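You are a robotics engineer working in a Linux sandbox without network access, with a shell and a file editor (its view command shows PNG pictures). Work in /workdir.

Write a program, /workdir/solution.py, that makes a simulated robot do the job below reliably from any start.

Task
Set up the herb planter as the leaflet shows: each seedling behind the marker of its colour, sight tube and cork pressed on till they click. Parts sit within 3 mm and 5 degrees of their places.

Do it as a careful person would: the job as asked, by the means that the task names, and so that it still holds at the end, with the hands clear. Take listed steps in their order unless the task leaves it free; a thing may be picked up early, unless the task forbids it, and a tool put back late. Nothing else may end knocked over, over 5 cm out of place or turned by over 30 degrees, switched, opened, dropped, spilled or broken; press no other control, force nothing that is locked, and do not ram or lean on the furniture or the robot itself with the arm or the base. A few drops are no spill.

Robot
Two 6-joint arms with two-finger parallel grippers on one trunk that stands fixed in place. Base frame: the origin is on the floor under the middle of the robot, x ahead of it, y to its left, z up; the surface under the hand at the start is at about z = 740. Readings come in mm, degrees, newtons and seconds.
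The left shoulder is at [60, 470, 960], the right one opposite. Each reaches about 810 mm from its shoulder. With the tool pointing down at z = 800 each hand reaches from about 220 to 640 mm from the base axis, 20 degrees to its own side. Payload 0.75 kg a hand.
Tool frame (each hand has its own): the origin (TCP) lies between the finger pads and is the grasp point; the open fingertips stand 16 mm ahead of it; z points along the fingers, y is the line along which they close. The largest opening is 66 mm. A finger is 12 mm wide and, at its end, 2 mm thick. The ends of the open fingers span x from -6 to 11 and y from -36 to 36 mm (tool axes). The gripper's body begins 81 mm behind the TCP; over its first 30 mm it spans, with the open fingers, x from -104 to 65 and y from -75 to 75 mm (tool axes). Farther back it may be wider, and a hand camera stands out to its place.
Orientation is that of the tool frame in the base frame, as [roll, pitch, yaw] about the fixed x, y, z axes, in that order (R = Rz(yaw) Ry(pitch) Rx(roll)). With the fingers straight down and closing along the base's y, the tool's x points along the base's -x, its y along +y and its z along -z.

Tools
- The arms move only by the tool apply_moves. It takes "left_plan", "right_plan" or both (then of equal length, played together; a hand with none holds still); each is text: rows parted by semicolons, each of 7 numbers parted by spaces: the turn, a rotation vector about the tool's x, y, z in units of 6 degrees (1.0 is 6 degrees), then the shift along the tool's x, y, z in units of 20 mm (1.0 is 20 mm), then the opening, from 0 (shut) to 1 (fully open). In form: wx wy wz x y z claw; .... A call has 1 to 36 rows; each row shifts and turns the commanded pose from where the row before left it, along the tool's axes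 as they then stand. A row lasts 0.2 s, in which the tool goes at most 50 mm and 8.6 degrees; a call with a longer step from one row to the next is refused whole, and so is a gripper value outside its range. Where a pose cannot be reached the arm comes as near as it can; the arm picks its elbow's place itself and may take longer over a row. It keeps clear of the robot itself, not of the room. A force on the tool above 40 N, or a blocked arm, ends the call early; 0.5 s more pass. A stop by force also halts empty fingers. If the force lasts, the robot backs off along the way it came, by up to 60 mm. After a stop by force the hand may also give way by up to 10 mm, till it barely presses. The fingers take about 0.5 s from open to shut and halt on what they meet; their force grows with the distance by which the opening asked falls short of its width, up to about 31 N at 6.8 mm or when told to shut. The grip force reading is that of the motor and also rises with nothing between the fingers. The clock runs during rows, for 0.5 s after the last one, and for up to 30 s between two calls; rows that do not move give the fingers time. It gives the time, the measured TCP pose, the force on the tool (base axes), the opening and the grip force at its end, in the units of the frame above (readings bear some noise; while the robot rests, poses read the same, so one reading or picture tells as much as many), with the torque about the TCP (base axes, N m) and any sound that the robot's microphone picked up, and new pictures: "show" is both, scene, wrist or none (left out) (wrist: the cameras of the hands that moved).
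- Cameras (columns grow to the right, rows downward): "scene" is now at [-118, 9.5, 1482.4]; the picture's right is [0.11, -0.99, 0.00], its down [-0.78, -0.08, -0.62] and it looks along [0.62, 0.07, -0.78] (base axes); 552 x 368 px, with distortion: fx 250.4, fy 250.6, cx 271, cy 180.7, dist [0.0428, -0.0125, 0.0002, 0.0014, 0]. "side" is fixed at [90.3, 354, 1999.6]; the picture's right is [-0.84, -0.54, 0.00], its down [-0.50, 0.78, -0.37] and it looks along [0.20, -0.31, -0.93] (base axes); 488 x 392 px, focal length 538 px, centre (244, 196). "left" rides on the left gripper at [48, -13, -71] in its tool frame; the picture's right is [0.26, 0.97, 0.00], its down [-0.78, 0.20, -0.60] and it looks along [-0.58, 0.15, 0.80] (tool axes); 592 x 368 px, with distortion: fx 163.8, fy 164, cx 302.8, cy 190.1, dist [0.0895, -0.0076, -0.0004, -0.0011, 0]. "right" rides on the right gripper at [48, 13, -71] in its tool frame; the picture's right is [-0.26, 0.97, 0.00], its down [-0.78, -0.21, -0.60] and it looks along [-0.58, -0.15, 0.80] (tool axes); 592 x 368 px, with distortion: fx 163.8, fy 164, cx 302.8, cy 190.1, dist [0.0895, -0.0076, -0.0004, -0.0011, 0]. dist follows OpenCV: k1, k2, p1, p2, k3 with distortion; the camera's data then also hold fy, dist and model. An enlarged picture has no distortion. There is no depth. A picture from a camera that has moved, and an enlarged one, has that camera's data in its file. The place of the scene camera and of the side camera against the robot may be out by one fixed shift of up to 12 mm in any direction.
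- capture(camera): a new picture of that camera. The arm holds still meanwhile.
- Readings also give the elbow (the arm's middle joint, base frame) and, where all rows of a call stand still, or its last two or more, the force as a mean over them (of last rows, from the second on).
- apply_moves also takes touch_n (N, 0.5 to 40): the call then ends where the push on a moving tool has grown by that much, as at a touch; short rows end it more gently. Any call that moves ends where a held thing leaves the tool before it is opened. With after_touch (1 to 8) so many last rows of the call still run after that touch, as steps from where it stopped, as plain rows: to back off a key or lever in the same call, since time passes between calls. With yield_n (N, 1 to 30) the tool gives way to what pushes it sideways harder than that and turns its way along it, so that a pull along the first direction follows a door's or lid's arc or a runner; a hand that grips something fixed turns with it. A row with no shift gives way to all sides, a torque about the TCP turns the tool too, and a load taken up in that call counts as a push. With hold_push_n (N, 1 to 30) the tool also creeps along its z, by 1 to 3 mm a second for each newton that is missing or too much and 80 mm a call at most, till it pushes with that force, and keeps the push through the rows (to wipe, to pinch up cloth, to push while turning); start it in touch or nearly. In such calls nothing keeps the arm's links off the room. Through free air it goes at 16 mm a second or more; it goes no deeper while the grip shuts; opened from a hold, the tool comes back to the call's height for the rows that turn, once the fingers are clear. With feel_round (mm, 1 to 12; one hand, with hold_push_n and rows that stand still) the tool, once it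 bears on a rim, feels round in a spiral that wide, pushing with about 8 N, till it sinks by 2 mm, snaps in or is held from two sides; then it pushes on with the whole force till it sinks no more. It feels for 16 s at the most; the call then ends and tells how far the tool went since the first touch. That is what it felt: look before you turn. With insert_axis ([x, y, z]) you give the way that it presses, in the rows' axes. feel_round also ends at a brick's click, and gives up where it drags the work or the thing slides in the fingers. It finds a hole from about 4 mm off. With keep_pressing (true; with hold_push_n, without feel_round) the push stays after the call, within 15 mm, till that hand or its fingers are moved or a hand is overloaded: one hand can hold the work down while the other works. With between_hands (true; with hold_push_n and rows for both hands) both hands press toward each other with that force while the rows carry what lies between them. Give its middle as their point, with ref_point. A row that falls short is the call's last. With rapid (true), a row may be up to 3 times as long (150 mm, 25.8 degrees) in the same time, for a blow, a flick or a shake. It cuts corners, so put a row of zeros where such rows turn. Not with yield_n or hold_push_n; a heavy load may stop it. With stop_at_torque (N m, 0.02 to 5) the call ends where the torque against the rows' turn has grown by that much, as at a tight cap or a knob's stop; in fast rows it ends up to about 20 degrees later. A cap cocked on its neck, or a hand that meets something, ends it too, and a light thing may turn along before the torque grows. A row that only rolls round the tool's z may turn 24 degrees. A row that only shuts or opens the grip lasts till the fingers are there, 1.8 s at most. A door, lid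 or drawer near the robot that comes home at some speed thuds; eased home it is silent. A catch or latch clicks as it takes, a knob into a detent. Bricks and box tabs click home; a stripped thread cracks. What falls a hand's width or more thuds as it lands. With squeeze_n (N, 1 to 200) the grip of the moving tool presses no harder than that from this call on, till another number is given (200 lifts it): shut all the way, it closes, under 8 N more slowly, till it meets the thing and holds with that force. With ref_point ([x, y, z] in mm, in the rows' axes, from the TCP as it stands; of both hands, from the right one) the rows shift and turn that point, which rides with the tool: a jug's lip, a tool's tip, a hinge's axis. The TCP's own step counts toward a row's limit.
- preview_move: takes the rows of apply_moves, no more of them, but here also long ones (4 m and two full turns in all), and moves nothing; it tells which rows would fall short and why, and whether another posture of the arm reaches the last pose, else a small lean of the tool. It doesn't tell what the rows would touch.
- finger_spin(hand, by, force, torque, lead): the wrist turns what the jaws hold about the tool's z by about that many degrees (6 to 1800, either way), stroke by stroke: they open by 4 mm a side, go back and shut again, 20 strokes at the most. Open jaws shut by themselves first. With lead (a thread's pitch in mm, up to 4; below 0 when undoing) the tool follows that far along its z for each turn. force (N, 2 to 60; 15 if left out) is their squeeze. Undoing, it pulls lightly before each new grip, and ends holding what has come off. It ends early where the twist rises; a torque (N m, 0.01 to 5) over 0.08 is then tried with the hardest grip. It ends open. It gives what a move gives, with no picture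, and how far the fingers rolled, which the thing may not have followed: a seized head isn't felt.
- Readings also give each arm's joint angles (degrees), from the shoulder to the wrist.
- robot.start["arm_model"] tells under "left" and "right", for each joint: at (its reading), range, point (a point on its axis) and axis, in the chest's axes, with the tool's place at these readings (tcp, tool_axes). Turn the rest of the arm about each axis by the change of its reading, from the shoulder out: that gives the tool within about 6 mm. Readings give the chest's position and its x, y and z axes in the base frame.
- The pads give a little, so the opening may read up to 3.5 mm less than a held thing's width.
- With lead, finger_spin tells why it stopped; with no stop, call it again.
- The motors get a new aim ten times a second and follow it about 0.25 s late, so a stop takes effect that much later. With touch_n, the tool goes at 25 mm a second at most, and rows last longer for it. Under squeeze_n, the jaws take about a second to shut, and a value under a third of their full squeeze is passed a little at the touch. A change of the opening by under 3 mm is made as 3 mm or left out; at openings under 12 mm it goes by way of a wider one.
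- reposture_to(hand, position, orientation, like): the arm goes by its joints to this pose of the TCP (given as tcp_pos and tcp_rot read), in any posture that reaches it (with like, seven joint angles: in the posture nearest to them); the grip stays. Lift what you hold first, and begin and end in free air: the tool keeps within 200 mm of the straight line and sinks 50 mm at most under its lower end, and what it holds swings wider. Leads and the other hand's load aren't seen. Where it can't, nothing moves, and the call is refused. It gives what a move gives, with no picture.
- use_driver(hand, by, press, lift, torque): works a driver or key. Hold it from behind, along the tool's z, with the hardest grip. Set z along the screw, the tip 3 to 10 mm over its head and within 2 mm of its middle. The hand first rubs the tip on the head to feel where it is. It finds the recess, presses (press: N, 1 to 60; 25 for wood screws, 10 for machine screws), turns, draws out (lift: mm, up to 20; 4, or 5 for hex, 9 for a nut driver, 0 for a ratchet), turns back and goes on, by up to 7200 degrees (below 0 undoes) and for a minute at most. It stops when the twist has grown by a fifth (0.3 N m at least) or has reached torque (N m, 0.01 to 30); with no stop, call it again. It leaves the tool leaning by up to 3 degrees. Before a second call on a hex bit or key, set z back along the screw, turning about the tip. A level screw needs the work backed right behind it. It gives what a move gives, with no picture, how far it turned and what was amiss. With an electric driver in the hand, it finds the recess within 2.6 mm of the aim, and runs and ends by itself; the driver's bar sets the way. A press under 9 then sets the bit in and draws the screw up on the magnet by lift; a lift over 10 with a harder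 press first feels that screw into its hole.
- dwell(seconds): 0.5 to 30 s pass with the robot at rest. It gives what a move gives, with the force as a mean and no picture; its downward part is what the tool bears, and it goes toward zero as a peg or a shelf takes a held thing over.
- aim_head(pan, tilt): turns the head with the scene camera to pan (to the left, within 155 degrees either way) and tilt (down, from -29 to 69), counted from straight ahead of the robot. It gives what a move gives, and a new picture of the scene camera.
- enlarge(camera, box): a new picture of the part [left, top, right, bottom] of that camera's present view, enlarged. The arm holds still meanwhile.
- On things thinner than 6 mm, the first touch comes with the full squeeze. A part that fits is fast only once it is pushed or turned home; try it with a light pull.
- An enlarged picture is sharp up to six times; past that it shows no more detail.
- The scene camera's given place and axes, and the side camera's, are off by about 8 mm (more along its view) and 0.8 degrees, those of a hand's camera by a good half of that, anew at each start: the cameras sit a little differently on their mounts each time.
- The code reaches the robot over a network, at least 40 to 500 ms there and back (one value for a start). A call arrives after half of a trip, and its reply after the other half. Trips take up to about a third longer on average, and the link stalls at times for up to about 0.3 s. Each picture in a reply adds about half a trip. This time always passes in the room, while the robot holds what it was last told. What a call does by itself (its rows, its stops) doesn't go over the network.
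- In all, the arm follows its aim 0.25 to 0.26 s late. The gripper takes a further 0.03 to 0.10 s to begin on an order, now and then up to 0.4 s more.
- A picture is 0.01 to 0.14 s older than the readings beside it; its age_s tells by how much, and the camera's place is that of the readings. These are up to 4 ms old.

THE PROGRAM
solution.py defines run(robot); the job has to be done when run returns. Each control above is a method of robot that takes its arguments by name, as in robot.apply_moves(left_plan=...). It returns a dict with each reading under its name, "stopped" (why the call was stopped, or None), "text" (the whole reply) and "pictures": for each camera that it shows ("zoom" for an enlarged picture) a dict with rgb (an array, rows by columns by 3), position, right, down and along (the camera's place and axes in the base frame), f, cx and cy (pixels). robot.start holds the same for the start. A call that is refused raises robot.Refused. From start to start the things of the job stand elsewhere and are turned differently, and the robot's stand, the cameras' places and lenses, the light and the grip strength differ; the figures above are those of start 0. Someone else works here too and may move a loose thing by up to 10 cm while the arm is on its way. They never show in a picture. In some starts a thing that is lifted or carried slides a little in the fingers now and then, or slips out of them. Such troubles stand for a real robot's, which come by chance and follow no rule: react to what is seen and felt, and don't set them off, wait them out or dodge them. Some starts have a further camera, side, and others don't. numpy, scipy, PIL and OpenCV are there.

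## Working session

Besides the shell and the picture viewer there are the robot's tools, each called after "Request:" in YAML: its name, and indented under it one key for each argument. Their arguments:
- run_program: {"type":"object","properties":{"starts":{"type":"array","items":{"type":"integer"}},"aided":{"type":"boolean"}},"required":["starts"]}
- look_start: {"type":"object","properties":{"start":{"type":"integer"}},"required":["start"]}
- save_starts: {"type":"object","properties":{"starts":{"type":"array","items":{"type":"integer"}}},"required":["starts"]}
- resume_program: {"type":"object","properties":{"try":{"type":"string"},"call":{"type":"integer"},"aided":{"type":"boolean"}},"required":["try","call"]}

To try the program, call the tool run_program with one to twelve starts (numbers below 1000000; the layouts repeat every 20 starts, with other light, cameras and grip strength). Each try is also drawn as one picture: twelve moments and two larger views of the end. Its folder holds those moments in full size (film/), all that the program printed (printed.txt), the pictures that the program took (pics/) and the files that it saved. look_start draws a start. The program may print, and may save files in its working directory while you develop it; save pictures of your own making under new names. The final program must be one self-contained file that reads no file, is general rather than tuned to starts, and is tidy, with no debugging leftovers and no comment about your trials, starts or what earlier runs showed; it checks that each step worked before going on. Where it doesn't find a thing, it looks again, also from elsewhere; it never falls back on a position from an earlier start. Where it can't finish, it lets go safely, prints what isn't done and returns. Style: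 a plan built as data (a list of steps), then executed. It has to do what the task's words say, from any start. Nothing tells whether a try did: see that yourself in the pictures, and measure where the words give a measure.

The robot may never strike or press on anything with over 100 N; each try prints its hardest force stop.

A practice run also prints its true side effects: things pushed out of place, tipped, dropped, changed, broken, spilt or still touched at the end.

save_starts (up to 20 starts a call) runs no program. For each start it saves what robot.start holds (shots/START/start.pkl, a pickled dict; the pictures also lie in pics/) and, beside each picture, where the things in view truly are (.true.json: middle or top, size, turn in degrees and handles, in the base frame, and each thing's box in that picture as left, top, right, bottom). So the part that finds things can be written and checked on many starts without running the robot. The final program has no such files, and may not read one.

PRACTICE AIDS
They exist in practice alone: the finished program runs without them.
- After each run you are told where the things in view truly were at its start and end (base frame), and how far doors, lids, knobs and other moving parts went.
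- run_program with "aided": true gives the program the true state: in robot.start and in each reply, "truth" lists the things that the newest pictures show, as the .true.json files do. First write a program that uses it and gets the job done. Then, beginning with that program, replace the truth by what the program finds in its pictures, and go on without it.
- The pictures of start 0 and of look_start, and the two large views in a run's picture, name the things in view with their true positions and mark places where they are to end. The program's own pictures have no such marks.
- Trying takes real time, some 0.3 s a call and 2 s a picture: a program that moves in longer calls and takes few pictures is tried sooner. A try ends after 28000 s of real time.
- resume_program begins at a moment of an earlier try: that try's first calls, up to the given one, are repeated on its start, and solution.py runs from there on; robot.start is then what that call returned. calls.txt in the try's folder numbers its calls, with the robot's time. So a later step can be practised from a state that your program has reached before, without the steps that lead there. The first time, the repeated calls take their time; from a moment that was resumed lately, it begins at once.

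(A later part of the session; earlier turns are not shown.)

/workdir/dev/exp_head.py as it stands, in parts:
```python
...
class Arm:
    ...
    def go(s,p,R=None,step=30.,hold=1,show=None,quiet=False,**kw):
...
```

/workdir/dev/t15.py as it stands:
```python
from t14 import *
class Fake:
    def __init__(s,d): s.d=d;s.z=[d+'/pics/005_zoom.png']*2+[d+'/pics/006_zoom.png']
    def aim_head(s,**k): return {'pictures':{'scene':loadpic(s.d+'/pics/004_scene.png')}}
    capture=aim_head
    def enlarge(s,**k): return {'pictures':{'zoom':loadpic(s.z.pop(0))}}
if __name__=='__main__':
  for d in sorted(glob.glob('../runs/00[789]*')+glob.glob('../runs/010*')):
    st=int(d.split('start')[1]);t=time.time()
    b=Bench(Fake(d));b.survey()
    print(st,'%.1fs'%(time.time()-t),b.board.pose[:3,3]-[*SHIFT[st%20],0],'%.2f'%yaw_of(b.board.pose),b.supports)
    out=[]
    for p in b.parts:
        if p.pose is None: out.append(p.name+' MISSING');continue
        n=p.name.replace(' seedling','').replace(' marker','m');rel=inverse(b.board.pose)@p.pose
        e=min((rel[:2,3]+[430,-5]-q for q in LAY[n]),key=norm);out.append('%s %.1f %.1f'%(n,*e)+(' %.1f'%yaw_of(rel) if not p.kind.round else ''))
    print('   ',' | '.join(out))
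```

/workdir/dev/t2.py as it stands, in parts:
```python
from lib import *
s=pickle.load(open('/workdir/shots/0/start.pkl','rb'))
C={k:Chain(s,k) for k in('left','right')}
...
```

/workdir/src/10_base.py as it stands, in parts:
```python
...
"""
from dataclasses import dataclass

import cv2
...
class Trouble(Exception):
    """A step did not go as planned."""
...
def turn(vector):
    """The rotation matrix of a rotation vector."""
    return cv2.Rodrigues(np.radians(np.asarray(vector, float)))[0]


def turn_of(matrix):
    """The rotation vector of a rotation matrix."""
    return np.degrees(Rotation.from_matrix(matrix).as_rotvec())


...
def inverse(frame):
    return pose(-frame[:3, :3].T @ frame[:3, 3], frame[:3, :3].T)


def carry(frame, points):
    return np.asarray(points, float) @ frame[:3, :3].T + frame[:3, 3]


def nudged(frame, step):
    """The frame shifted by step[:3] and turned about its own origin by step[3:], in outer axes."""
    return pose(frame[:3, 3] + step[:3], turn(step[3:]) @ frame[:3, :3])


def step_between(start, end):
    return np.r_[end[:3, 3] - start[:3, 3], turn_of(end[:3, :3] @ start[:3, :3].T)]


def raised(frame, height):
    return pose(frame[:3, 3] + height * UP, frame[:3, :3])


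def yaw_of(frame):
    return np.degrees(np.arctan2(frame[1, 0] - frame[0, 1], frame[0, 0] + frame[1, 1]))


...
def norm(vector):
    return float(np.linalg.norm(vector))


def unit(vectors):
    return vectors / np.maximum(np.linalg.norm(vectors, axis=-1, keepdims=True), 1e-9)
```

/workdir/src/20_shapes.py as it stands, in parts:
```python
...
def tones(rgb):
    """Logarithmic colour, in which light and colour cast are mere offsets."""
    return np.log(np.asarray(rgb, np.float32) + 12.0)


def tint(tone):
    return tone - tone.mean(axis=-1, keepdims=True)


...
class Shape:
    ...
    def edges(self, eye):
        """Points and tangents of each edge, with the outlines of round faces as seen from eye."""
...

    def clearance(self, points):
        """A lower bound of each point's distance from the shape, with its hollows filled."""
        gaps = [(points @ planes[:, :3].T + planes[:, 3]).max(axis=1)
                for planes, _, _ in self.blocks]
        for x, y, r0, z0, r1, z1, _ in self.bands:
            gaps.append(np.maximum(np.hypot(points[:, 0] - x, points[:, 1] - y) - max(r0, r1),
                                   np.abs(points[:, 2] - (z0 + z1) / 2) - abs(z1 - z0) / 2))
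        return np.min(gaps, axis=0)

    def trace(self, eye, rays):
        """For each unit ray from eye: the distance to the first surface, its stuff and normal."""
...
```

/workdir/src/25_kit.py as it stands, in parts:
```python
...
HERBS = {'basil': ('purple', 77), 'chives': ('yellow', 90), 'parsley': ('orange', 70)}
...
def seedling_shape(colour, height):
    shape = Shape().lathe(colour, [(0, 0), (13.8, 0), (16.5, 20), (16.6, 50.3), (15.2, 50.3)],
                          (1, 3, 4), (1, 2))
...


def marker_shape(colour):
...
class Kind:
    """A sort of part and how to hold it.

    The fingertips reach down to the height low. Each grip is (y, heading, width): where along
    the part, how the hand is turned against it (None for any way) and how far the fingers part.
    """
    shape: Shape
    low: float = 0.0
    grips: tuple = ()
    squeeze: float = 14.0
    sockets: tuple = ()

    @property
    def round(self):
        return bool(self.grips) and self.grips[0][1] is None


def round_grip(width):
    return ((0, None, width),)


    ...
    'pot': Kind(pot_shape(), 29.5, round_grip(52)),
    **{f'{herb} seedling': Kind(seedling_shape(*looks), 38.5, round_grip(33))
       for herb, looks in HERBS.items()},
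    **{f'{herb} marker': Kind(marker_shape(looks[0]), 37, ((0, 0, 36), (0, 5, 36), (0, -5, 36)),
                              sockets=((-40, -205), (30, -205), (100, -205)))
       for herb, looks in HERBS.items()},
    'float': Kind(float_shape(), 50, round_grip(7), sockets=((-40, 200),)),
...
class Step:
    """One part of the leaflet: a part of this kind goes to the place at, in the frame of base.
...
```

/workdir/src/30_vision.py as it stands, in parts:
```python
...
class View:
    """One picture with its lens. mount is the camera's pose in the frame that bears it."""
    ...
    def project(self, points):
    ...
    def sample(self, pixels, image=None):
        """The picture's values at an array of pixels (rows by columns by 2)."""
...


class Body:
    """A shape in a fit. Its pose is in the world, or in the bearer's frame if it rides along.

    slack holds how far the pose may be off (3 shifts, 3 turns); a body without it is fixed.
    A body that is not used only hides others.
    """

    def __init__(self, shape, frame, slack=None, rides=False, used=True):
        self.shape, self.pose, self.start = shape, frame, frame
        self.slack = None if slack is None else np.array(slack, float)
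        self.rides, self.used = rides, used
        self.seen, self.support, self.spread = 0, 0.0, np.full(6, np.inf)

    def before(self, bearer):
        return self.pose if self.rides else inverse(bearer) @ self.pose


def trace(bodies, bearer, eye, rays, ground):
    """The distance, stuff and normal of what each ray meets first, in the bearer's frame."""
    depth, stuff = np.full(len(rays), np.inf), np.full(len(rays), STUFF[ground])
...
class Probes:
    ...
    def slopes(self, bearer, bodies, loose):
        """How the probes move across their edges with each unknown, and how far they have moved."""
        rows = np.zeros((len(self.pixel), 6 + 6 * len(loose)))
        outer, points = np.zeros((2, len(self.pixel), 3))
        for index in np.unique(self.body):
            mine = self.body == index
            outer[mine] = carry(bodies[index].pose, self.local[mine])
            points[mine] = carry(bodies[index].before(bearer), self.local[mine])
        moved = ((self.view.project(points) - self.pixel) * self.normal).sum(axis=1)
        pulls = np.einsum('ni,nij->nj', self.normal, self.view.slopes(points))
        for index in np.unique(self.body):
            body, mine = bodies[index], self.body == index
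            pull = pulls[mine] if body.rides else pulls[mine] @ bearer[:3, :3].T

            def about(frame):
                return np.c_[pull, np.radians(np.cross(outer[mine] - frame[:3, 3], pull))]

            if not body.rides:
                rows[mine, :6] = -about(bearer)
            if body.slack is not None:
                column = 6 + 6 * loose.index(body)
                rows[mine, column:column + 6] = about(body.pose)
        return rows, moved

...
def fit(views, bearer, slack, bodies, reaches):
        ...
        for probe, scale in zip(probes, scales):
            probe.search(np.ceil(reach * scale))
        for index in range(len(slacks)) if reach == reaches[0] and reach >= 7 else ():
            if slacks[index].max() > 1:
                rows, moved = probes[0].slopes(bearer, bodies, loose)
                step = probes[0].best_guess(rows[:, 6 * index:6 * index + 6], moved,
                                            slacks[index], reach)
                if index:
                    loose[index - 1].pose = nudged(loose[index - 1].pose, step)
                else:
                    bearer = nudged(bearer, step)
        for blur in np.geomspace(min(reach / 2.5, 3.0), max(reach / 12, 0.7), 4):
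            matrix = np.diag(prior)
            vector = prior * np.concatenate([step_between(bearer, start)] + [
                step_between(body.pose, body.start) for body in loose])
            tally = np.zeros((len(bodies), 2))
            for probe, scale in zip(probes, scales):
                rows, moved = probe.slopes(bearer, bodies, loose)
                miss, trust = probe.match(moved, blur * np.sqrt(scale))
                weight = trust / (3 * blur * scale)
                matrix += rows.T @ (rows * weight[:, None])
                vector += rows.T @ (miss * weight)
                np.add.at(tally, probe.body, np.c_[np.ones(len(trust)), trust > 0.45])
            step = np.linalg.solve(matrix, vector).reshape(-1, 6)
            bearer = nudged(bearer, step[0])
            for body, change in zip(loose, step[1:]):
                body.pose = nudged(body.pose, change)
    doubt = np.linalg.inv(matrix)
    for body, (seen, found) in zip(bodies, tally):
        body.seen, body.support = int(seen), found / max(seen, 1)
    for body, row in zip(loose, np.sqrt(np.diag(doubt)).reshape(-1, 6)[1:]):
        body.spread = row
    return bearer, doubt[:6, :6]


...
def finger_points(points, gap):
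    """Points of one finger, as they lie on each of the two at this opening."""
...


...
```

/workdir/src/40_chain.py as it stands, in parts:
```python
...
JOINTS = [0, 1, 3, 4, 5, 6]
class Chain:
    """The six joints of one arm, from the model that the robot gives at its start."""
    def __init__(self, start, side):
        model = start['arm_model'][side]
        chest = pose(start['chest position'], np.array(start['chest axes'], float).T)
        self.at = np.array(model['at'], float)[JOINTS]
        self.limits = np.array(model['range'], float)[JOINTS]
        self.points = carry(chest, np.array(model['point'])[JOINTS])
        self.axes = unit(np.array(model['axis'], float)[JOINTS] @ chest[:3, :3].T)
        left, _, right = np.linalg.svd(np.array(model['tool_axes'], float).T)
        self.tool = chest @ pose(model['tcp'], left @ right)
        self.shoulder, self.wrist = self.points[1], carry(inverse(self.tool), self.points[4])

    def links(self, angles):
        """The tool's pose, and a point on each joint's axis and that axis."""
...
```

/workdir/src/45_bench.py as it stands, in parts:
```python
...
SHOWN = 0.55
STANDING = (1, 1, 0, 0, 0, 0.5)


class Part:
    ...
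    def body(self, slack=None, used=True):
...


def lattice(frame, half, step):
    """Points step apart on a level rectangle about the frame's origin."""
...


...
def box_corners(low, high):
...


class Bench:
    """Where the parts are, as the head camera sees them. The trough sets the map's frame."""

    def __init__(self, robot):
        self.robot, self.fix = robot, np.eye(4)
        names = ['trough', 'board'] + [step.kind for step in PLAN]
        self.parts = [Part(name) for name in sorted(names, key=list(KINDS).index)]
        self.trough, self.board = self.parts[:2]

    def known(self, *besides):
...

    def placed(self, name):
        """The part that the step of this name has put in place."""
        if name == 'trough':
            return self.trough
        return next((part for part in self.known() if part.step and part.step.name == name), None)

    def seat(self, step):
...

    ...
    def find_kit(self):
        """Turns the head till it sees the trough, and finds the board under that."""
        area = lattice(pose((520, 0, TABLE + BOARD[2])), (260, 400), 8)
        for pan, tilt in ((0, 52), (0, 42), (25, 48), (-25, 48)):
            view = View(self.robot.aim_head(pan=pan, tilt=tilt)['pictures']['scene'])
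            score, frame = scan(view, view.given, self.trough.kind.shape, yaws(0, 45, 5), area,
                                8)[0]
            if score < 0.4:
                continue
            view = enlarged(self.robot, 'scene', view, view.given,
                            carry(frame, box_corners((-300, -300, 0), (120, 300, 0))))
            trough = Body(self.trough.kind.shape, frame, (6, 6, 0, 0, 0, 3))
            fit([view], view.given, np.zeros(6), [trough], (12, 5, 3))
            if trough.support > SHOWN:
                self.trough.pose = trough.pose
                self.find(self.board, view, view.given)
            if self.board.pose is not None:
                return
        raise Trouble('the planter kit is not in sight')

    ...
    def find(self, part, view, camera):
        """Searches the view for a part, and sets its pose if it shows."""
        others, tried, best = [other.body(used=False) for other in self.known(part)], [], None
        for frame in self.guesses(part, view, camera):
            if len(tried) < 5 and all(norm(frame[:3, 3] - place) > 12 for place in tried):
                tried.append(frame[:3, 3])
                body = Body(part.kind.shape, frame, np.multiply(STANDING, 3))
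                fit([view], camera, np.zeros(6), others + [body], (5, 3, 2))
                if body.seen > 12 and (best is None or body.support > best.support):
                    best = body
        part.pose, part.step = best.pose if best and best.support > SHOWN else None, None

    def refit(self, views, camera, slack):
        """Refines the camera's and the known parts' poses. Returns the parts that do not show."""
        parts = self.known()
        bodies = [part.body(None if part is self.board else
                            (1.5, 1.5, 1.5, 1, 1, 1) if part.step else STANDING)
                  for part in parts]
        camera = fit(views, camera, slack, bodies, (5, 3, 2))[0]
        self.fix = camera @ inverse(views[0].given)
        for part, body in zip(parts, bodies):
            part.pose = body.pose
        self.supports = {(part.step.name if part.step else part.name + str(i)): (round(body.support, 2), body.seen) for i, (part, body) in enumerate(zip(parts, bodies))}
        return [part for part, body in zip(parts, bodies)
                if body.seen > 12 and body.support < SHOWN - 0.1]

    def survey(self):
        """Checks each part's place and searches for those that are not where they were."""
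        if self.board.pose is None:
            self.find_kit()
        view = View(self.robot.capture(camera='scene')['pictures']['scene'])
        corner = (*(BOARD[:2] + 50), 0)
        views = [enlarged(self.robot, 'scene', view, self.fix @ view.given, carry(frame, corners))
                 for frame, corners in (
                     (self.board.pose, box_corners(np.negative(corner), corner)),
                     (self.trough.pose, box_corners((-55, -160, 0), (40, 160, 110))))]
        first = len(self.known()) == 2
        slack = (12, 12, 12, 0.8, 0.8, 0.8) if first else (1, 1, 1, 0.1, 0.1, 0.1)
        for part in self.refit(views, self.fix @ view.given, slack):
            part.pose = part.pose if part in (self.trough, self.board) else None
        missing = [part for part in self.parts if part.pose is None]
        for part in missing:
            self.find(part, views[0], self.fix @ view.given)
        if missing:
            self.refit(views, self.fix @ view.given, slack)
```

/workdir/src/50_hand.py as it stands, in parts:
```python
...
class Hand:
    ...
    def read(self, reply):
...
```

```bash
cd /workdir; python - <<'EOF'
s=open('src/45_bench.py').read()
s=s.replace('''            trough = Body(self.trough.kind.shape, frame, (6, 6, 0, 0, 0, 3))
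            fit([view], view.given, np.zeros(6), [trough], (12, 5, 3))
            if trough.support > SHOWN:
                self.trough.pose = trough.pose
                self.find(self.board, view, view.given)
''','''            trough = Body(self.trough.kind.shape, frame, (6, 6, 0, 0, 0, 3))
            fit([view], view.given, np.zeros(6), [trough], (12, 5))
            camera = fit([view], view.given, HEAD_SLACK, [trough], (5, 3, 2))[0]
            if trough.support > SHOWN:
                self.trough.pose, self.fix = trough.pose, camera @ inverse(view.given)
                self.find(self.board, view, camera)
''')
s=s.replace("STANDING = (1, 1, 0, 0, 0, 0.5)\n","STANDING = (1, 1, 0, 0, 0, 0.5)\nHEAD_SLACK = (14, 14, 14, 0.8, 0.8, 0.8)\n")
s=s.replace("slack = (12, 12, 12, 0.8, 0.8, 0.8) if first","slack = HEAD_SLACK if first")
s=s.replace('''                if body.seen > 12 and (best is None or body.support > best.support):''','''                if body.seen > 12 and (best is None or body.support > best.support) \\
                        and part.kind.colour in (None, colour_of(view, camera, body, others)):''')
s=s.replace('''class Bench:''','''def colour_of(view, camera, body, others):
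    """The herb colour that is most like what the view shows of a seedling's cup or a marker."""
    colours = [colour for colour, _ in HERBS.values()]
    points = np.random.default_rng(0).uniform(body.shape.low, body.shape.high, (200, 3))
    points = carry(body.before(camera), points)
    depth, stuff, _ = trace([body], camera, np.zeros(3), unit(points), 'table')
    shown = np.isin(stuff, [STUFF[colour] for colour in colours]) \\
        & (depth < trace(others, camera, np.zeros(3), unit(points), 'table')[0])
    if not shown.any():
        return None
    seen = np.median(tint(tones(view.sample(view.project(points[None, shown]))))[0], axis=0)
    return min(colours, key=lambda colour: norm(seen - tint(TONES[STUFF[colour]])))


class Bench:''')
s=s.replace("(round(body.support, 2), body.seen)","'%.2f' % body.support")
open('src/45_bench.py','w').write(s)
s=open('src/25_kit.py').read()
s=s.replace("    sockets: tuple = ()\n","    sockets: tuple = ()\n    colour: str = None\n")
s=s.replace('''Kind(seedling_shape(*looks), 38.5, round_grip(33))
       for herb, looks in HERBS.items()},''','''Kind(seedling_shape(colour, height), 38.5, round_grip(33), colour=colour)
       for herb, (colour, height) in HERBS.items()},''')
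s=s.replace('''Kind(marker_shape(looks[0]), 37, ((0, 0, 36), (0, 5, 36), (0, -5, 36)),
                              sockets=((-40, -205), (30, -205), (100, -205)))
       for herb, looks in HERBS.items()},''','''Kind(marker_shape(colour), 37, ((0, 0, 36), (0, 5, 36), (0, -5, 36)),
                              sockets=((-40, -205), (30, -205), (100, -205)), colour=colour)
       for herb, (colour, _) in HERBS.items()},''')
open('src/25_kit.py','w').write(s)
EOF
cd dev; python t15.py | cut -c1-330
```

```text
0 13.9s [425.11  -1.47 752.  ] 0.29 {'trough0': '0.99', 'board1': '0.97', 'deck2': '0.99', 'pot3': '0.97', 'pot4': '0.97', 'pot5': '0.91', 'basil seedling6': '0.96', 'chives seedling7': '0.95', 'parsley seedling8': '0.98', 'basil marker9': '0.96', 'chives marker10': '0.98', 'parsley marker11': '1.00', 'float12': '0.98', 'tube13'
    trough 0.8 0.3 0.1 | board 0.0 0.0 0.0 | deck 1.2 -0.0 0.1 | pot 0.3 -0.1 | pot 0.4 -0.1 | pot 0.1 0.0 | basil 1.4 -0.5 | chives 1.6 -0.8 | parsley 1.4 -0.2 | basilm 1.1 0.3 -0.2 | chivesm 1.0 0.1 -0.2 | parsleym 1.2 -0.4 -0.1 | float -0.2 0.2 | tube 0.5 0.7 | cork 0.2 0.7
23 13.8s [427.92   8.67 752.  ] 0.26 {'trough0': '1.00', 'board1': '0.99', 'deck2': '0.99', 'pot3': '0.98', 'pot4': '0.98', 'pot5': '0.97', 'basil seedling6': '0.97', 'chives seedling7': '0.98', 'parsley seedling8': '1.00', 'basil marker9': '1.00', 'chives marker10': '1.00', 'parsley marker11': '0.85', 'float12': '0.96', 'tube13
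    trough 1.0 0.1 0.0 | board 0.0 0.0 0.0 | deck 1.2 -0.1 0.0 | pot 0.2 -0.2 | pot 0.4 -0.3 | pot 0.3 -0.2 | basil 1.4 -0.8 | chives 1.6 -0.9 | parsley 1.3 -0.6 | basilm 0.8 0.3 -0.5 | chivesm 0.8 0.0 -0.1 | parsleym 1.1 -0.3 -0.1 | float -0.2 -0.0 | tube 0.5 0.4 | cork 0.4 0.4
26 13.2s [456.71  -9.09 752.  ] -1.01 {'trough0': '0.99', 'board1': '0.94', 'deck2': '0.98', 'pot3': '0.98', 'pot4': '0.98', 'pot5': '0.97', 'basil seedling6': '0.97', 'chives seedling7': '0.95', 'parsley seedling8': '0.97', 'basil marker9': '0.86', 'chives marker10': '1.00', 'parsley marker11': '0.98', 'float12': '0.99', 'tube1
    trough 0.9 0.3 0.1 | board 0.0 0.0 0.0 | deck 1.3 0.1 0.1 | pot 0.1 0.2 | pot 0.5 -0.1 | pot 0.3 0.1 | basil 2.1 -0.6 | chives 2.3 -0.9 | parsley 1.5 -0.1 | basilm 1.0 -0.2 -0.2 | chivesm 1.2 -0.3 0.0 | parsleym 1.2 -0.5 -0.2 | float -0.2 0.2 | tube 0.6 0.7 | cork -0.0 0.6
34 12.8s [440.85 -11.09 752.  ] -0.58 {'trough0': '1.00', 'board1': '0.94', 'deck2': '0.99', 'pot3': '0.98', 'pot4': '0.98', 'pot5': '0.97', 'basil seedling6': '0.98', 'chives seedling7': '0.93', 'parsley seedling8': '0.99', 'basil marker9': '1.00', 'chives marker10': '0.95', 'parsley marker11': '0.88', 'float12': '0.98', 'tube1
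    trough 0.5 -0.1 -0.0 | board 0.0 0.0 0.0 | deck 0.7 -0.3 -0.1 | pot -0.0 -0.1 | pot -0.1 -0.3 | pot -0.1 -0.2 | basil 1.1 -0.8 | chives 0.9 -0.9 | parsley 0.9 -0.6 | basilm -0.6 0.5 -0.2 | chivesm -0.2 0.1 0.1 | parsleym -0.2 -0.2 -0.2 | float -0.4 0.0 | tube 0.4 0.4 | cork 0.4 0.3
48 13.0s [462.91  -5.14 752.  ] -0.32 {'trough0': '1.00', 'board1': '0.99', 'deck2': '0.99', 'pot3': '0.99', 'pot4': '0.98', 'pot5': '0.99', 'basil seedling6': '0.94', 'chives seedling7': '0.98', 'parsley seedling8': '0.99', 'basil marker9': '1.00', 'chives marker10': '1.00', 'parsley marker11': '0.98', 'float12': '0.98', 'tube1
    trough 0.7 0.2 0.1 | board 0.0 0.0 0.0 | deck 1.2 -0.0 0.1 | pot 0.4 -0.2 | pot 0.3 -0.1 | pot 0.1 0.1 | basil 1.6 -0.8 | chives 2.0 -1.1 | parsley 1.2 -0.5 | basilm 0.6 0.0 -0.2 | chivesm 1.0 -0.4 -0.1 | parsleym 1.2 -0.2 -0.2 | float -0.2 0.1 | tube 0.4 0.5 | cork -0.0 0.5
51 12.1s [420.22  -1.12 752.  ] 0.29 {'trough0': '1.00', 'board1': '0.95', 'deck2': '0.99', 'pot3': '0.97', 'pot4': '0.97', 'pot5': '0.96', 'basil seedling6': '0.97', 'chives seedling7': '1.00', 'parsley seedling8': '1.00', 'basil marker9': '0.98', 'chives marker10': '0.97', 'parsley marker11': '0.97', 'float12': '0.98', 'tube13
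    trough 0.6 0.2 0.1 | board 0.0 0.0 0.0 | deck 1.1 -0.1 0.1 | pot 0.2 -0.0 | pot 0.1 0.2 | pot 0.4 -0.2 | basil 1.6 -0.6 | chives 2.0 -1.0 | parsley 1.2 -0.3 | basilm 0.8 -0.2 -0.2 | chivesm 1.1 -0.9 -0.0 | parsleym 0.9 -0.3 -0.1 | float -0.2 0.2 | tube 0.5 0.7 | cork -0.2 0.5
62 12.2s [442.38 -23.32 752.  ] -0.17 {'trough0': '1.00', 'board1': '0.96', 'deck2': '0.99', 'pot3': '0.98', 'pot4': '0.96', 'pot5': '0.93', 'basil seedling6': '0.98', 'chives seedling7': '1.00', 'parsley seedling8': '0.99', 'basil marker9': '0.98', 'chives marker10': '0.90', 'parsley marker11': '0.97', 'float12': '0.98', 'tube1
    trough 0.7 0.3 0.1 | board 0.0 0.0 0.0 | deck 1.1 0.1 0.0 | pot 0.2 0.1 | pot 0.3 0.0 | pot 0.0 0.3 | basil 1.9 -0.5 | chives 2.0 -1.0 | parsley 1.3 -0.1 | basilm 1.0 -0.2 -0.2 | chivesm 1.0 -0.1 -0.1 | parsleym 1.0 -0.2 0.1 | float -0.2 0.4 | tube 0.5 0.8 | cork -0.1 0.7
70 12.8s [436.34   7.35 752.  ] 0.39 {'trough0': '0.99', 'board1': '0.93', 'deck2': '0.98', 'pot3': '0.97', 'pot4': '0.98', 'pot5': '0.97', 'basil seedling6': '0.95', 'chives seedling7': '0.95', 'parsley seedling8': '0.98', 'basil marker9': '0.91', 'chives marker10': '0.94', 'parsley marker11': '0.98', 'float12': '0.97', 'tube13
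    trough 1.1 0.8 0.1 | board 0.0 0.0 0.0 | deck 1.4 0.8 0.1 | pot 0.2 1.2 | pot 0.6 1.0 | pot 0.5 1.1 | basil 2.1 0.4 | chives 2.2 -0.2 | parsley 2.0 0.8 | basilm 1.5 -0.2 -0.3 | chivesm 1.6 0.4 -0.3 | parsleym 1.6 -0.0 -0.2 | float 0.1 0.9 | tube 0.5 0.9 | cork 0.2 1.1
```

```bash
cd /workdir; python - <<'EOF'
s=open('src/30_vision.py').read()
s=s.replace('''    slack holds how far the pose may be off (3 shifts, 3 turns); a body without it is fixed.
    A body that is not used only hides others.
    """

    def __init__(self, shape, frame, slack=None, rides=False, used=True):
        self.shape, self.pose, self.start = shape, frame, frame
''','''    slack holds how far the pose may be off (3 shifts, 3 turns about the pivot); a body without
    it is fixed. A body that is not used only hides others.
    """

    def __init__(self, shape, frame, slack=None, rides=False, used=True, pivot=(0, 0, 0)):
        self.shape, self.pose, self.pivot = shape, frame, pose(pivot)
        self.start = frame @ self.pivot
''')
s=s.replace('''        return self.pose if self.rides else inverse(bearer) @ self.pose
''','''        return self.pose if self.rides else inverse(bearer) @ self.pose

    def nudge(self, step):
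        self.pose = nudged(self.pose @ self.pivot, step) @ inverse(self.pivot)
''')
s=s.replace("rows[mine, column:column + 6] = about(body.pose)","rows[mine, column:column + 6] = about(body.pose @ body.pivot)")
s=s.replace("loose[index - 1].pose = nudged(loose[index - 1].pose, step)","loose[index - 1].nudge(step)")
s=s.replace("step_between(body.pose, body.start) for","step_between(body.pose @ body.pivot, body.start) for")
s=s.replace("                body.pose = nudged(body.pose, change)","                body.nudge(change)")
open('src/30_vision.py','w').write(s)
EOF
cat > src/50_hand.py <<'EOF'
# ---------------------------------------------------------------------------------- hands

class Gauge:
    """Learns, as a Kalman filter, where the tool truly is for given joint readings.

    The unknowns are an offset of each joint, one of the tool and one of the whole arm.
    """

    def __init__(self, chain):
        self.chain = chain
        self.joints, self.tool, self.base = np.zeros(6), np.eye(4), pose(chain.shoulder)
        self.doubt = np.diag(np.array([3] * 6 + [3, 3, 3, 2, 2, 2, 20, 20, 12, 1, 1, 1.0]) ** 2)

    def _stand(self):
        return self.base @ pose(-self.chain.shoulder)

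    def pose(self, angles):
        return self._stand() @ self.chain.links(angles + self.joints)[0] @ self.tool

    def solve(self, goal, angles):
        angles, miss = self.chain.solve(inverse(self._stand()) @ goal @ inverse(self.tool),
                                        angles + self.joints)
        return angles - self.joints, miss

    def arm(self, goal):
        """The line from the shoulder to the wrist with the tool at goal."""
        return carry(goal @ inverse(self.tool), self.chain.wrist) - self.base[:3, 3]

    def _slopes(self, angles):
        tool, slopes = self.chain.slopes(angles + self.joints)
        whole = np.eye(6)
        whole[:3, 3:] = np.radians(np.cross(np.eye(3), tool[:3, 3] - self.chain.shoulder)).T
        return np.hstack([slopes, np.kron(np.eye(2), tool[:3, :3]), whole])

    def spread(self, angles):
        slopes = self._slopes(angles)
        return np.sqrt(np.diag(slopes @ self.doubt @ slopes.T))

    def loosen(self, shift, spin):
        self.doubt[6:12, 6:12] += np.diag([shift ** 2] * 3 + [spin ** 2] * 3)

    def learn(self, angles, seen, doubt):
        slopes, miss = self._slopes(angles), step_between(self.pose(angles), seen)
        gain = self.doubt @ slopes.T @ np.linalg.inv(slopes @ self.doubt @ slopes.T + doubt)
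        step = gain @ miss
        likeliest = nudged(self.pose(angles), slopes @ step)
        self.joints, self.base = self.joints + step[:6], nudged(self.base, step[12:])
        self.tool = self.tool @ inverse(self.pose(angles)) @ likeliest
        self.doubt = self.doubt - gain @ slopes @ self.doubt


class Hand:
    """One arm with its gripper. It is steered by its joints, whose friction is made up for."""

    PLAY = np.array([0.14, 0.68, 0.38, 0.1, 0.1, 0.17])
    STIFFNESS = np.radians([43, 265, 227, 10, 45, 10]) * 1000
    WIDEST = 66.0
    LONGEST = 594.0

    def __init__(self, robot, side):
        self.robot, self.side = robot, side
        self.chain = Chain(robot.start, side)
        self.gauge = Gauge(self.chain)
        self.read(robot.start)
        self.aim, self.sag, self.opening = self.angles, np.zeros(6), self.WIDEST
        self.mount = inverse(self.read_pose) @ View(robot.start['pictures'][side]).given
        self.home = pose((300, 400 * np.sign(self.chain.shoulder[1]), 1020), tool_axes(0, 0))
        self.part, self.hold, self.held_gap = None, None, 0.0
        self.parked, self.calibrated, self.heard = False, False, ''

    def read(self, reply):
        def value(name):
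            return reply[f'{self.side}_{name}']

        self.read_pose = pose(value('tcp_pos'), Rotation.from_euler(
            'xyz', value('tcp_rot'), degrees=True).as_matrix())
        self.angles = self.chain.solve(self.read_pose, np.array(value('joint angles'))[JOINTS])[0]
        self.gap, self.force = value('finger_gap'), np.array(value('contact_force'))

    @property
    def pose(self):
        return self.gauge.pose(self.angles)

    @property
    def holds(self):
        return self.part is not None and self.gap > max(self.held_gap - 4, 1.5)

    def command(self, aims, rest=1, **options):
        """Sends the arm through these joint angles, a row each."""
        frames = [self.chain.links(angles)[0] for angles in [self.aim, *aims]]
        steps = [inverse(a) @ b for a, b in zip(frames, frames[1:])] + [np.eye(4)] * rest
        rows = '; '.join(' '.join(f'{value:.5f}' for value in (
            *turn_of(step[:3, :3]) / 6, *step[:3, 3] / 20, self.opening / self.WIDEST))
            for step in steps)
        before = self.read_pose
        reply = self.robot.apply_moves(**{f'{self.side}_plan': rows, 'show': 'none'}, **options)
        self.read(reply)
        way = norm(step_between(before, self.read_pose) * (1, 1, 1, 3, 3, 3))
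        self.gauge.loosen(0.15 + 0.004 * way, 0.05 + 0.001 * way)
        self.aim = self.angles + self.sag if reply['stopped'] else [self.aim, *aims][-1]
        self.heard, self.parked = self.heard + reply['text'], False
        if self.part is not None and not self.holds:
            raise Trouble(f'the {self.part.name} has slipped out of the {self.side} hand')
        if reply['stopped']:
            raise Trouble(reply['stopped'])

    def follow(self, path, free=True):
        """Moves through a list of joint angles. In free air it learns how the joints sag."""
        start = self.angles
        strain = ((self.aim - start - self.sag) / self.PLAY).clip(-1.3, 1.3)
        aims = []
        for before, after in zip([start, *path], path):
            strain = np.clip(strain + (after - before) / 0.06, np.minimum(strain, -1),
                             np.maximum(strain, 1))
            if not aims:
                aims.append(before + self.sag + 0.8 * strain * self.PLAY)
            aims.append(after + self.sag + strain * self.PLAY)
        for first in range(0, len(aims), 34):
            self.command(aims[first:first + 34])
        if free:
            lag = self.aim - self.angles
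            moved = (np.abs(self.angles - start) > 0.15) & (np.abs(strain) >= 1)
            self.sag = self.sag + 0.5 * moved * (lag - np.sign(strain) * self.PLAY - self.sag)
            self.sag = self.sag.clip(lag - 1.3 * self.PLAY, lag + 1.3 * self.PLAY)

    def joints_at(self, goal, near):
        angles, miss = self.gauge.solve(goal, near)
        if miss > 1 or angles[2] < 13.5:
            raise Trouble(f'the {self.side} hand cannot reach that far')
        return angles

    def line(self, angles, goal, pace):
        """The joint angles along the straight way from angles to goal, at most pace mm apart."""
        start, path = self.gauge.pose(angles), [angles]
        step = step_between(start, goal)
        for share in np.linspace(0, 1, int(max(norm(step[:3]) / pace, norm(step[3:]) / 5)) + 2)[1:]:
            path.append(self.joints_at(nudged(start, share * step), path[-1]))
        return path[1:]

    def swing(self, angles, goal, pace):
        """The joint angles along the way to goal on which each joint turns evenly."""
        arm = self.gauge.arm(goal)
        waist = np.degrees(np.arctan2(arm[1], arm[0])) - self.chain.bearing
        end = self.joints_at(goal, np.array([-waist, 30, 70, 0, 50, -waist - 45]) * 1.0)
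        shares = np.linspace(0, 1, 9)
        frames = [self.gauge.pose(angles + share * (end - angles)) for share in shares]
        steps = np.array([step_between(a, b) for a, b in zip(frames, frames[1:])])
        count = 8 * max(np.linalg.norm(steps[:, :3], axis=1).max() / pace,
                        np.linalg.norm(steps[:, 3:], axis=1).max() / 6)
        return [angles + share * (end - angles) for share in np.linspace(0, 1, int(count) + 2)[1:]]

    def move(self, goal, pace=10, free=True):
        self.follow(self.line(self.angles, goal, pace), free)

    def miss(self, goal, point):
        """How far a point that rides with the tool is from where it would be at goal."""
        return carry(self.pose, point) - carry(goal, point)

    def settle(self, goal, point, within):
        """Moves to goal again and again, till the riding point is within that much of its line."""
        for _ in range(6):
            miss = self.miss(goal, point)
            if norm(miss[:2]) < within and abs(miss[2]) < 1.3 \
                    and norm(step_between(self.pose, goal)[3:]) < 0.8:
                break
            self.move(goal)

    def push(self, goal, force):
        """Bears down with that force, as the joints' stiffness tells, on the way to goal."""
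        angles = self.joints_at(goal, self.angles)
        torques = np.degrees(self.chain.slopes(angles)[1][2]) * -force
        aim = angles + self.sag + torques / self.STIFFNESS \
            + np.tanh(torques / self.STIFFNESS / 0.3) * self.PLAY
        self.command([self.aim + share * (aim - self.aim) for share in (0.25, 0.5, 0.75, 1)], 2)

    def relax(self):
        """Takes the strain off the joints, so that the hand stays put when it lets go."""
        aim = self.angles + self.sag
        self.command([self.aim + share * (aim - self.aim) for share in (0.35, 0.7, 1)])

    def set_fingers(self, opening, **options):
        self.opening = min(opening, self.WIDEST)
        self.command([], 3, **options)
EOF
cat > src/55_reach.py <<'EOF'
# ---------------------------------------------------------------------------------- reach

PAD = np.array([2.0, 0.0, 12.0])
LIFT = 28.0
HOVER = 10.0


def tool_axes(heading, tilt):
    """The tool's axes when its fingers point down, tilted out toward heading."""
    return turn([0, 0, heading]) @ turn([0, -tilt, 0]) @ np.diag([-1.0, 1, -1])


def wires(pairs, spacing):
    return np.vstack([np.linspace(a, b, int(norm(np.subtract(b, a)) / spacing) + 2)
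                      for a, b in pairs])


def cage(low, high):
    corners = box_corners(low, high)
    return [(a, b) for a in corners for b in corners if (a < b).sum() == 1 and (a > b).sum() == 0]


FINGER = wires([((-2.8, 0, 16), (-26, 6.6, -50)), ((6.9, 0, 16), (12, 6.6, -50)),
                ((-2.8, 2.9, 16), (-26, 24, -50)), ((6.9, 2.9, 16), (21, 30, -50)),
                ((2, 2.9, 16), (0, 28, -50)), ((33, 6, -48), (33, 31, -48)),
                ((33, 6, -60), (33, 31, -60))], 3)
HOUSING = wires(cage((-30, -75, -111), (30, 75, -81)) + cage((-104, -35, -140), (-30, 35, -81))
                + cage((42, -25, -95), (65, 25, -65)) + cage((-35, -35, -200), (35, 35, -111)), 9)


def clearances(bench, points, others):
    """The least distance of the points from each of the other parts."""
    gaps = []
    for other in others:
        shape, local = other.kind.shape, carry(inverse(other.pose), points)
        near = ((local > shape.low - 30) & (local < shape.high + 30)).all(axis=1)
        gaps.append(shape.clearance(local[near]).min() if near.any() else 30.0)
    return np.array(gaps + [(points[:, 2] - bench.board.pose[2, 3] + BOARD[2]).min()])


def housing_clearances(bench, tool, others):
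    """As clearances, for the gripper's body, which also keeps off the leaflet and other kits."""
    points = carry(tool, HOUSING)
    local = carry(inverse(bench.board.pose), points)
    beside = np.maximum(local[:, 2] - 35, BOARD[1] + 20 - np.abs(local[:, 1]))
    behind = BOARD[0] + 35 + 0.15 * local[:, 2] - local[:, 0]
    return np.r_[clearances(bench, points, others), beside.min(), behind.min()]


def fingers_at(tool, gap):
    return carry(tool, np.vstack(finger_points(FINGER, gap)))


@dataclass(eq=False)
class Leg:
    """One carry by one hand: take and leave are its poses in the frames of the part and the seat."""
    hand: Hand
    step: Step
    width: float
    take: np.ndarray
    leave: np.ndarray
    cost: float


def rise_over(kind):
    """How far the hand rises from its grip till its fingertips are over the part."""
    return kind.shape.high[2] - kind.low + 8


def grasps(bench, hand, part, frame, rise, spare):
    """For each grip and tilt, the cost and pose of the hand's best way to hold the part at frame.

    The hand has to be able to rise from there, and its fingers to open by spare.
    """
    kind, others, found = part.kind, bench.known(part), {}
    outward = frame[:3, 3] - hand.gauge.base[:3, 3]
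    outward = np.degrees(np.arctan2(outward[1], outward[0])) - yaw_of(frame)
    for (y, heading, width), tilt in product(kind.grips, range(10, 46 if kind.round else 71, 5)):
        for swerve in (0, -15, 15, -30, 30, -50, 50) if kind.round else (0,):
            axes = tool_axes(outward + swerve if kind.round else heading, tilt)
            lowest = (FINGER @ axes[2]).min()
            local = pose((0, y, kind.low - lowest) - axes @ PAD * (1, 1, 0), axes)
            tool = frame @ local
            stretch = max(norm(hand.gauge.arm(raised(tool, height))) for height in (0, rise))
            cost = np.exp((stretch - hand.LONGEST) / 10) + ((tilt - 25) / 45) ** 2 \
                + (swerve / 80) ** 2 + abs(heading or 0) / 12
            best = found.get((y, heading, tilt), (np.inf,))[0]
            if stretch > hand.LONGEST or cost > best:
                continue
            fingers = clearances(bench, fingers_at(tool, min(width + spare, hand.WIDEST)), others)
            housing = housing_clearances(bench, tool, others)
            cost += np.exp(-fingers / 2.5).sum() + 2 * np.exp(-housing / 6).sum()
            if fingers.min() > 0.8 and housing.min() > 5 and cost < best:
                found[y, heading, tilt] = (cost, local, width)
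    return found


def best_leg(bench, hands, part, frame, step):
    """The cheapest way for one hand to bring the part from frame to the step's place, if any."""
    legs, rise = [], rise_over(part.kind)
    for hand in hands:
        leaves = grasps(bench, hand, part, bench.seat(step), max(rise, step.clear + HOVER), 8)
        takes = grasps(bench, hand, part, frame, max(rise, LIFT), 14) if leaves else {}
        legs += [Leg(hand, step, width, local, leaves[key][1], cost + leaves[key][0])
                 for key, (cost, local, width) in takes.items() if key in leaves]
    return min(legs, key=lambda leg: leg.cost, default=None)


def stops(bench, part):
    """Steps to places where the part could wait: free sockets, or free spots on the board."""
    if part.kind.sockets:
        places = [replace(step, name='stop', kind=part.name) for step in PLAN
                  if step.base == 'trough' and KINDS[step.kind].sockets == part.kind.sockets]
    else:
        places = [Step('stop', part.name, 'board', tuple(spot), 0, 5)
                  for spot in lattice(np.eye(4), BOARD[:2] - 35, 45)]
    others = bench.known(part, bench.board, *[bench.trough] * bool(part.kind.sockets))
    return [step for step in places if clearances(
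        bench, carry(bench.seat(step), part.kind.shape.cloud()), others)[:-1].min(initial=30) > 12]


def first_leg(bench, hands, part, step):
    """The next carry toward the step's place: straight there, or to a stop between the hands."""
    direct = best_leg(bench, hands, part, part.pose, step)
    if direct:
        return direct
    routes = []
    for stop in stops(bench, part):
        second = best_leg(bench, hands, part, bench.seat(stop), step)
        first = second and best_leg(bench, hands, part, part.pose, stop)
        if first:
            routes.append(replace(first, cost=first.cost + second.cost + 2))
    return min(routes, key=lambda leg: leg.cost, default=None)


def way_to(bench, hand, goal):
    """Three stretches of joint angles (up, across, down) that keep clear of all that is mapped."""
    others, ways = bench.known(hand.part), []

    def over(frame, height):
        frame = raised(frame, max(height - frame[2, 3], 0))
        while norm(hand.gauge.arm(frame)) > hand.LONGEST:
            frame = pose(frame[:3, 3] - 3 * unit(hand.gauge.arm(frame) * (1, 1, 0)), frame[:3, :3])
        return frame

    def gap(angles):
        tool = hand.gauge.pose(angles)
        points = fingers_at(tool, hand.gap if hand.part else max(hand.gap, hand.opening))
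        if hand.part:
            points = np.vstack([points, carry(tool @ hand.hold, hand.part.kind.shape.cloud())])
        return min(clearances(bench, points, others).min(),
                   housing_clearances(bench, tool, others).min())

    lowest = min(hand.pose[2, 3], goal[2, 3])
    for height in np.arange(lowest + 10, lowest + 200, 20):
        up = hand.line(hand.angles, over(hand.pose, height), 20)
        across = hand.swing(up[-1], over(goal, height), 30 if hand.part else 40)
        down = hand.line(across[-1], goal, 15)
        between = [(a + b) / 2 for a, b in zip([up[-1], *across], across)]
        least = min(min(map(gap, across + between)) - 8, *map(gap, up + down))
        ways.append((least, [up, across, down]))
        if least > 5:
            break
    return max(ways, key=lambda way: way[0])[1]
EOF
python - <<'EOF'
s=open('/workdir/src/10_base.py').read()
s=s.replace("from dataclasses import dataclass\n","from dataclasses import dataclass, replace\nfrom itertools import product\n")
open('/workdir/src/10_base.py','w').write(s)
s=open('/workdir/src/20_shapes.py').read()
s=s.replace('''    def clearance(self, points):''','''    def cloud(self):
        """Some points of the shape's edges."""
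        return np.vstack([points[::8] for points, _ in self.curves])

    def clearance(self, points):''')
open('/workdir/src/20_shapes.py','w').write(s)
s=open('/workdir/src/45_bench.py').read()
s=s.replace('''        if name == 'trough':
            return self.trough
        return next((part for part in self.known() if part.step and part.step.name == name), None)
''','''        bases = {'trough': self.trough, 'board': self.board}
        return {**bases, **{part.step.name: part for part in self.known() if part.step}}.get(name)
''')
open('/workdir/src/45_bench.py','w').write(s)
import pickle,numpy as np
st=pickle.load(open('/workdir/shots/0/start.pkl','rb'))
print(st['arm_model']['right']); print(st.keys())
EOF
```

```text
{'at': [51.28, 12.49, 0.0, 80.15, -0.02, 88.34, 51.06], 'range': [[-175.0, 175.0], [-104.0, 70.0], [0.0, 0.0], [2.0, 178.0], [-175.0, 175.0], [-105.0, 126.0], [-175.0, 175.0]], 'point': [[60.0, -470.0, -48.1], [60.0, -470.0, 0.0], [60.0, -470.0, 0.0], [136.9, -374.0, 280.0], [261.9, -218.1, 270.8], [324.4, -140.2, 266.2], [323.3, -141.6, 161.5]], 'axis': [[0.0, 0.0, 1.0], [-0.7803, 0.6255, 0.0], [0.0, 0.0, 0.0], [-0.7803, 0.6255, 0.0], [0.6248, 0.7794, -0.046], [-0.7803, 0.6255, -0.0004], [-0.0103, -0.0135, -0.9999]], 'slides': [False, False, False, False, False, False, False], 'tcp': [322.4, -142.9, 66.5], 'tool_axes': [[-1.0, -0.0031, 0.0096], [-0.0032, 0.9999, -0.0135], [-0.0095, -0.0135, -0.9999]]}
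dict_keys(['stopped', 'text', 't', 'left_tcp_pos', 'left_tcp_rot', 'left_contact_force', 'left_torque', 'left_finger_gap', 'left_grip_force', 'left_joint angles', 'left_elbow', 'right_tcp_pos', 'right_tcp_rot', 'right_contact_force', 'right_torque', 'right_finger_gap', 'right_grip_force', 'right_joint angles', 'right_elbow', 'chest position', 'chest axes', 'head pan, tilt', 'pictures', 'arm_model'])
```

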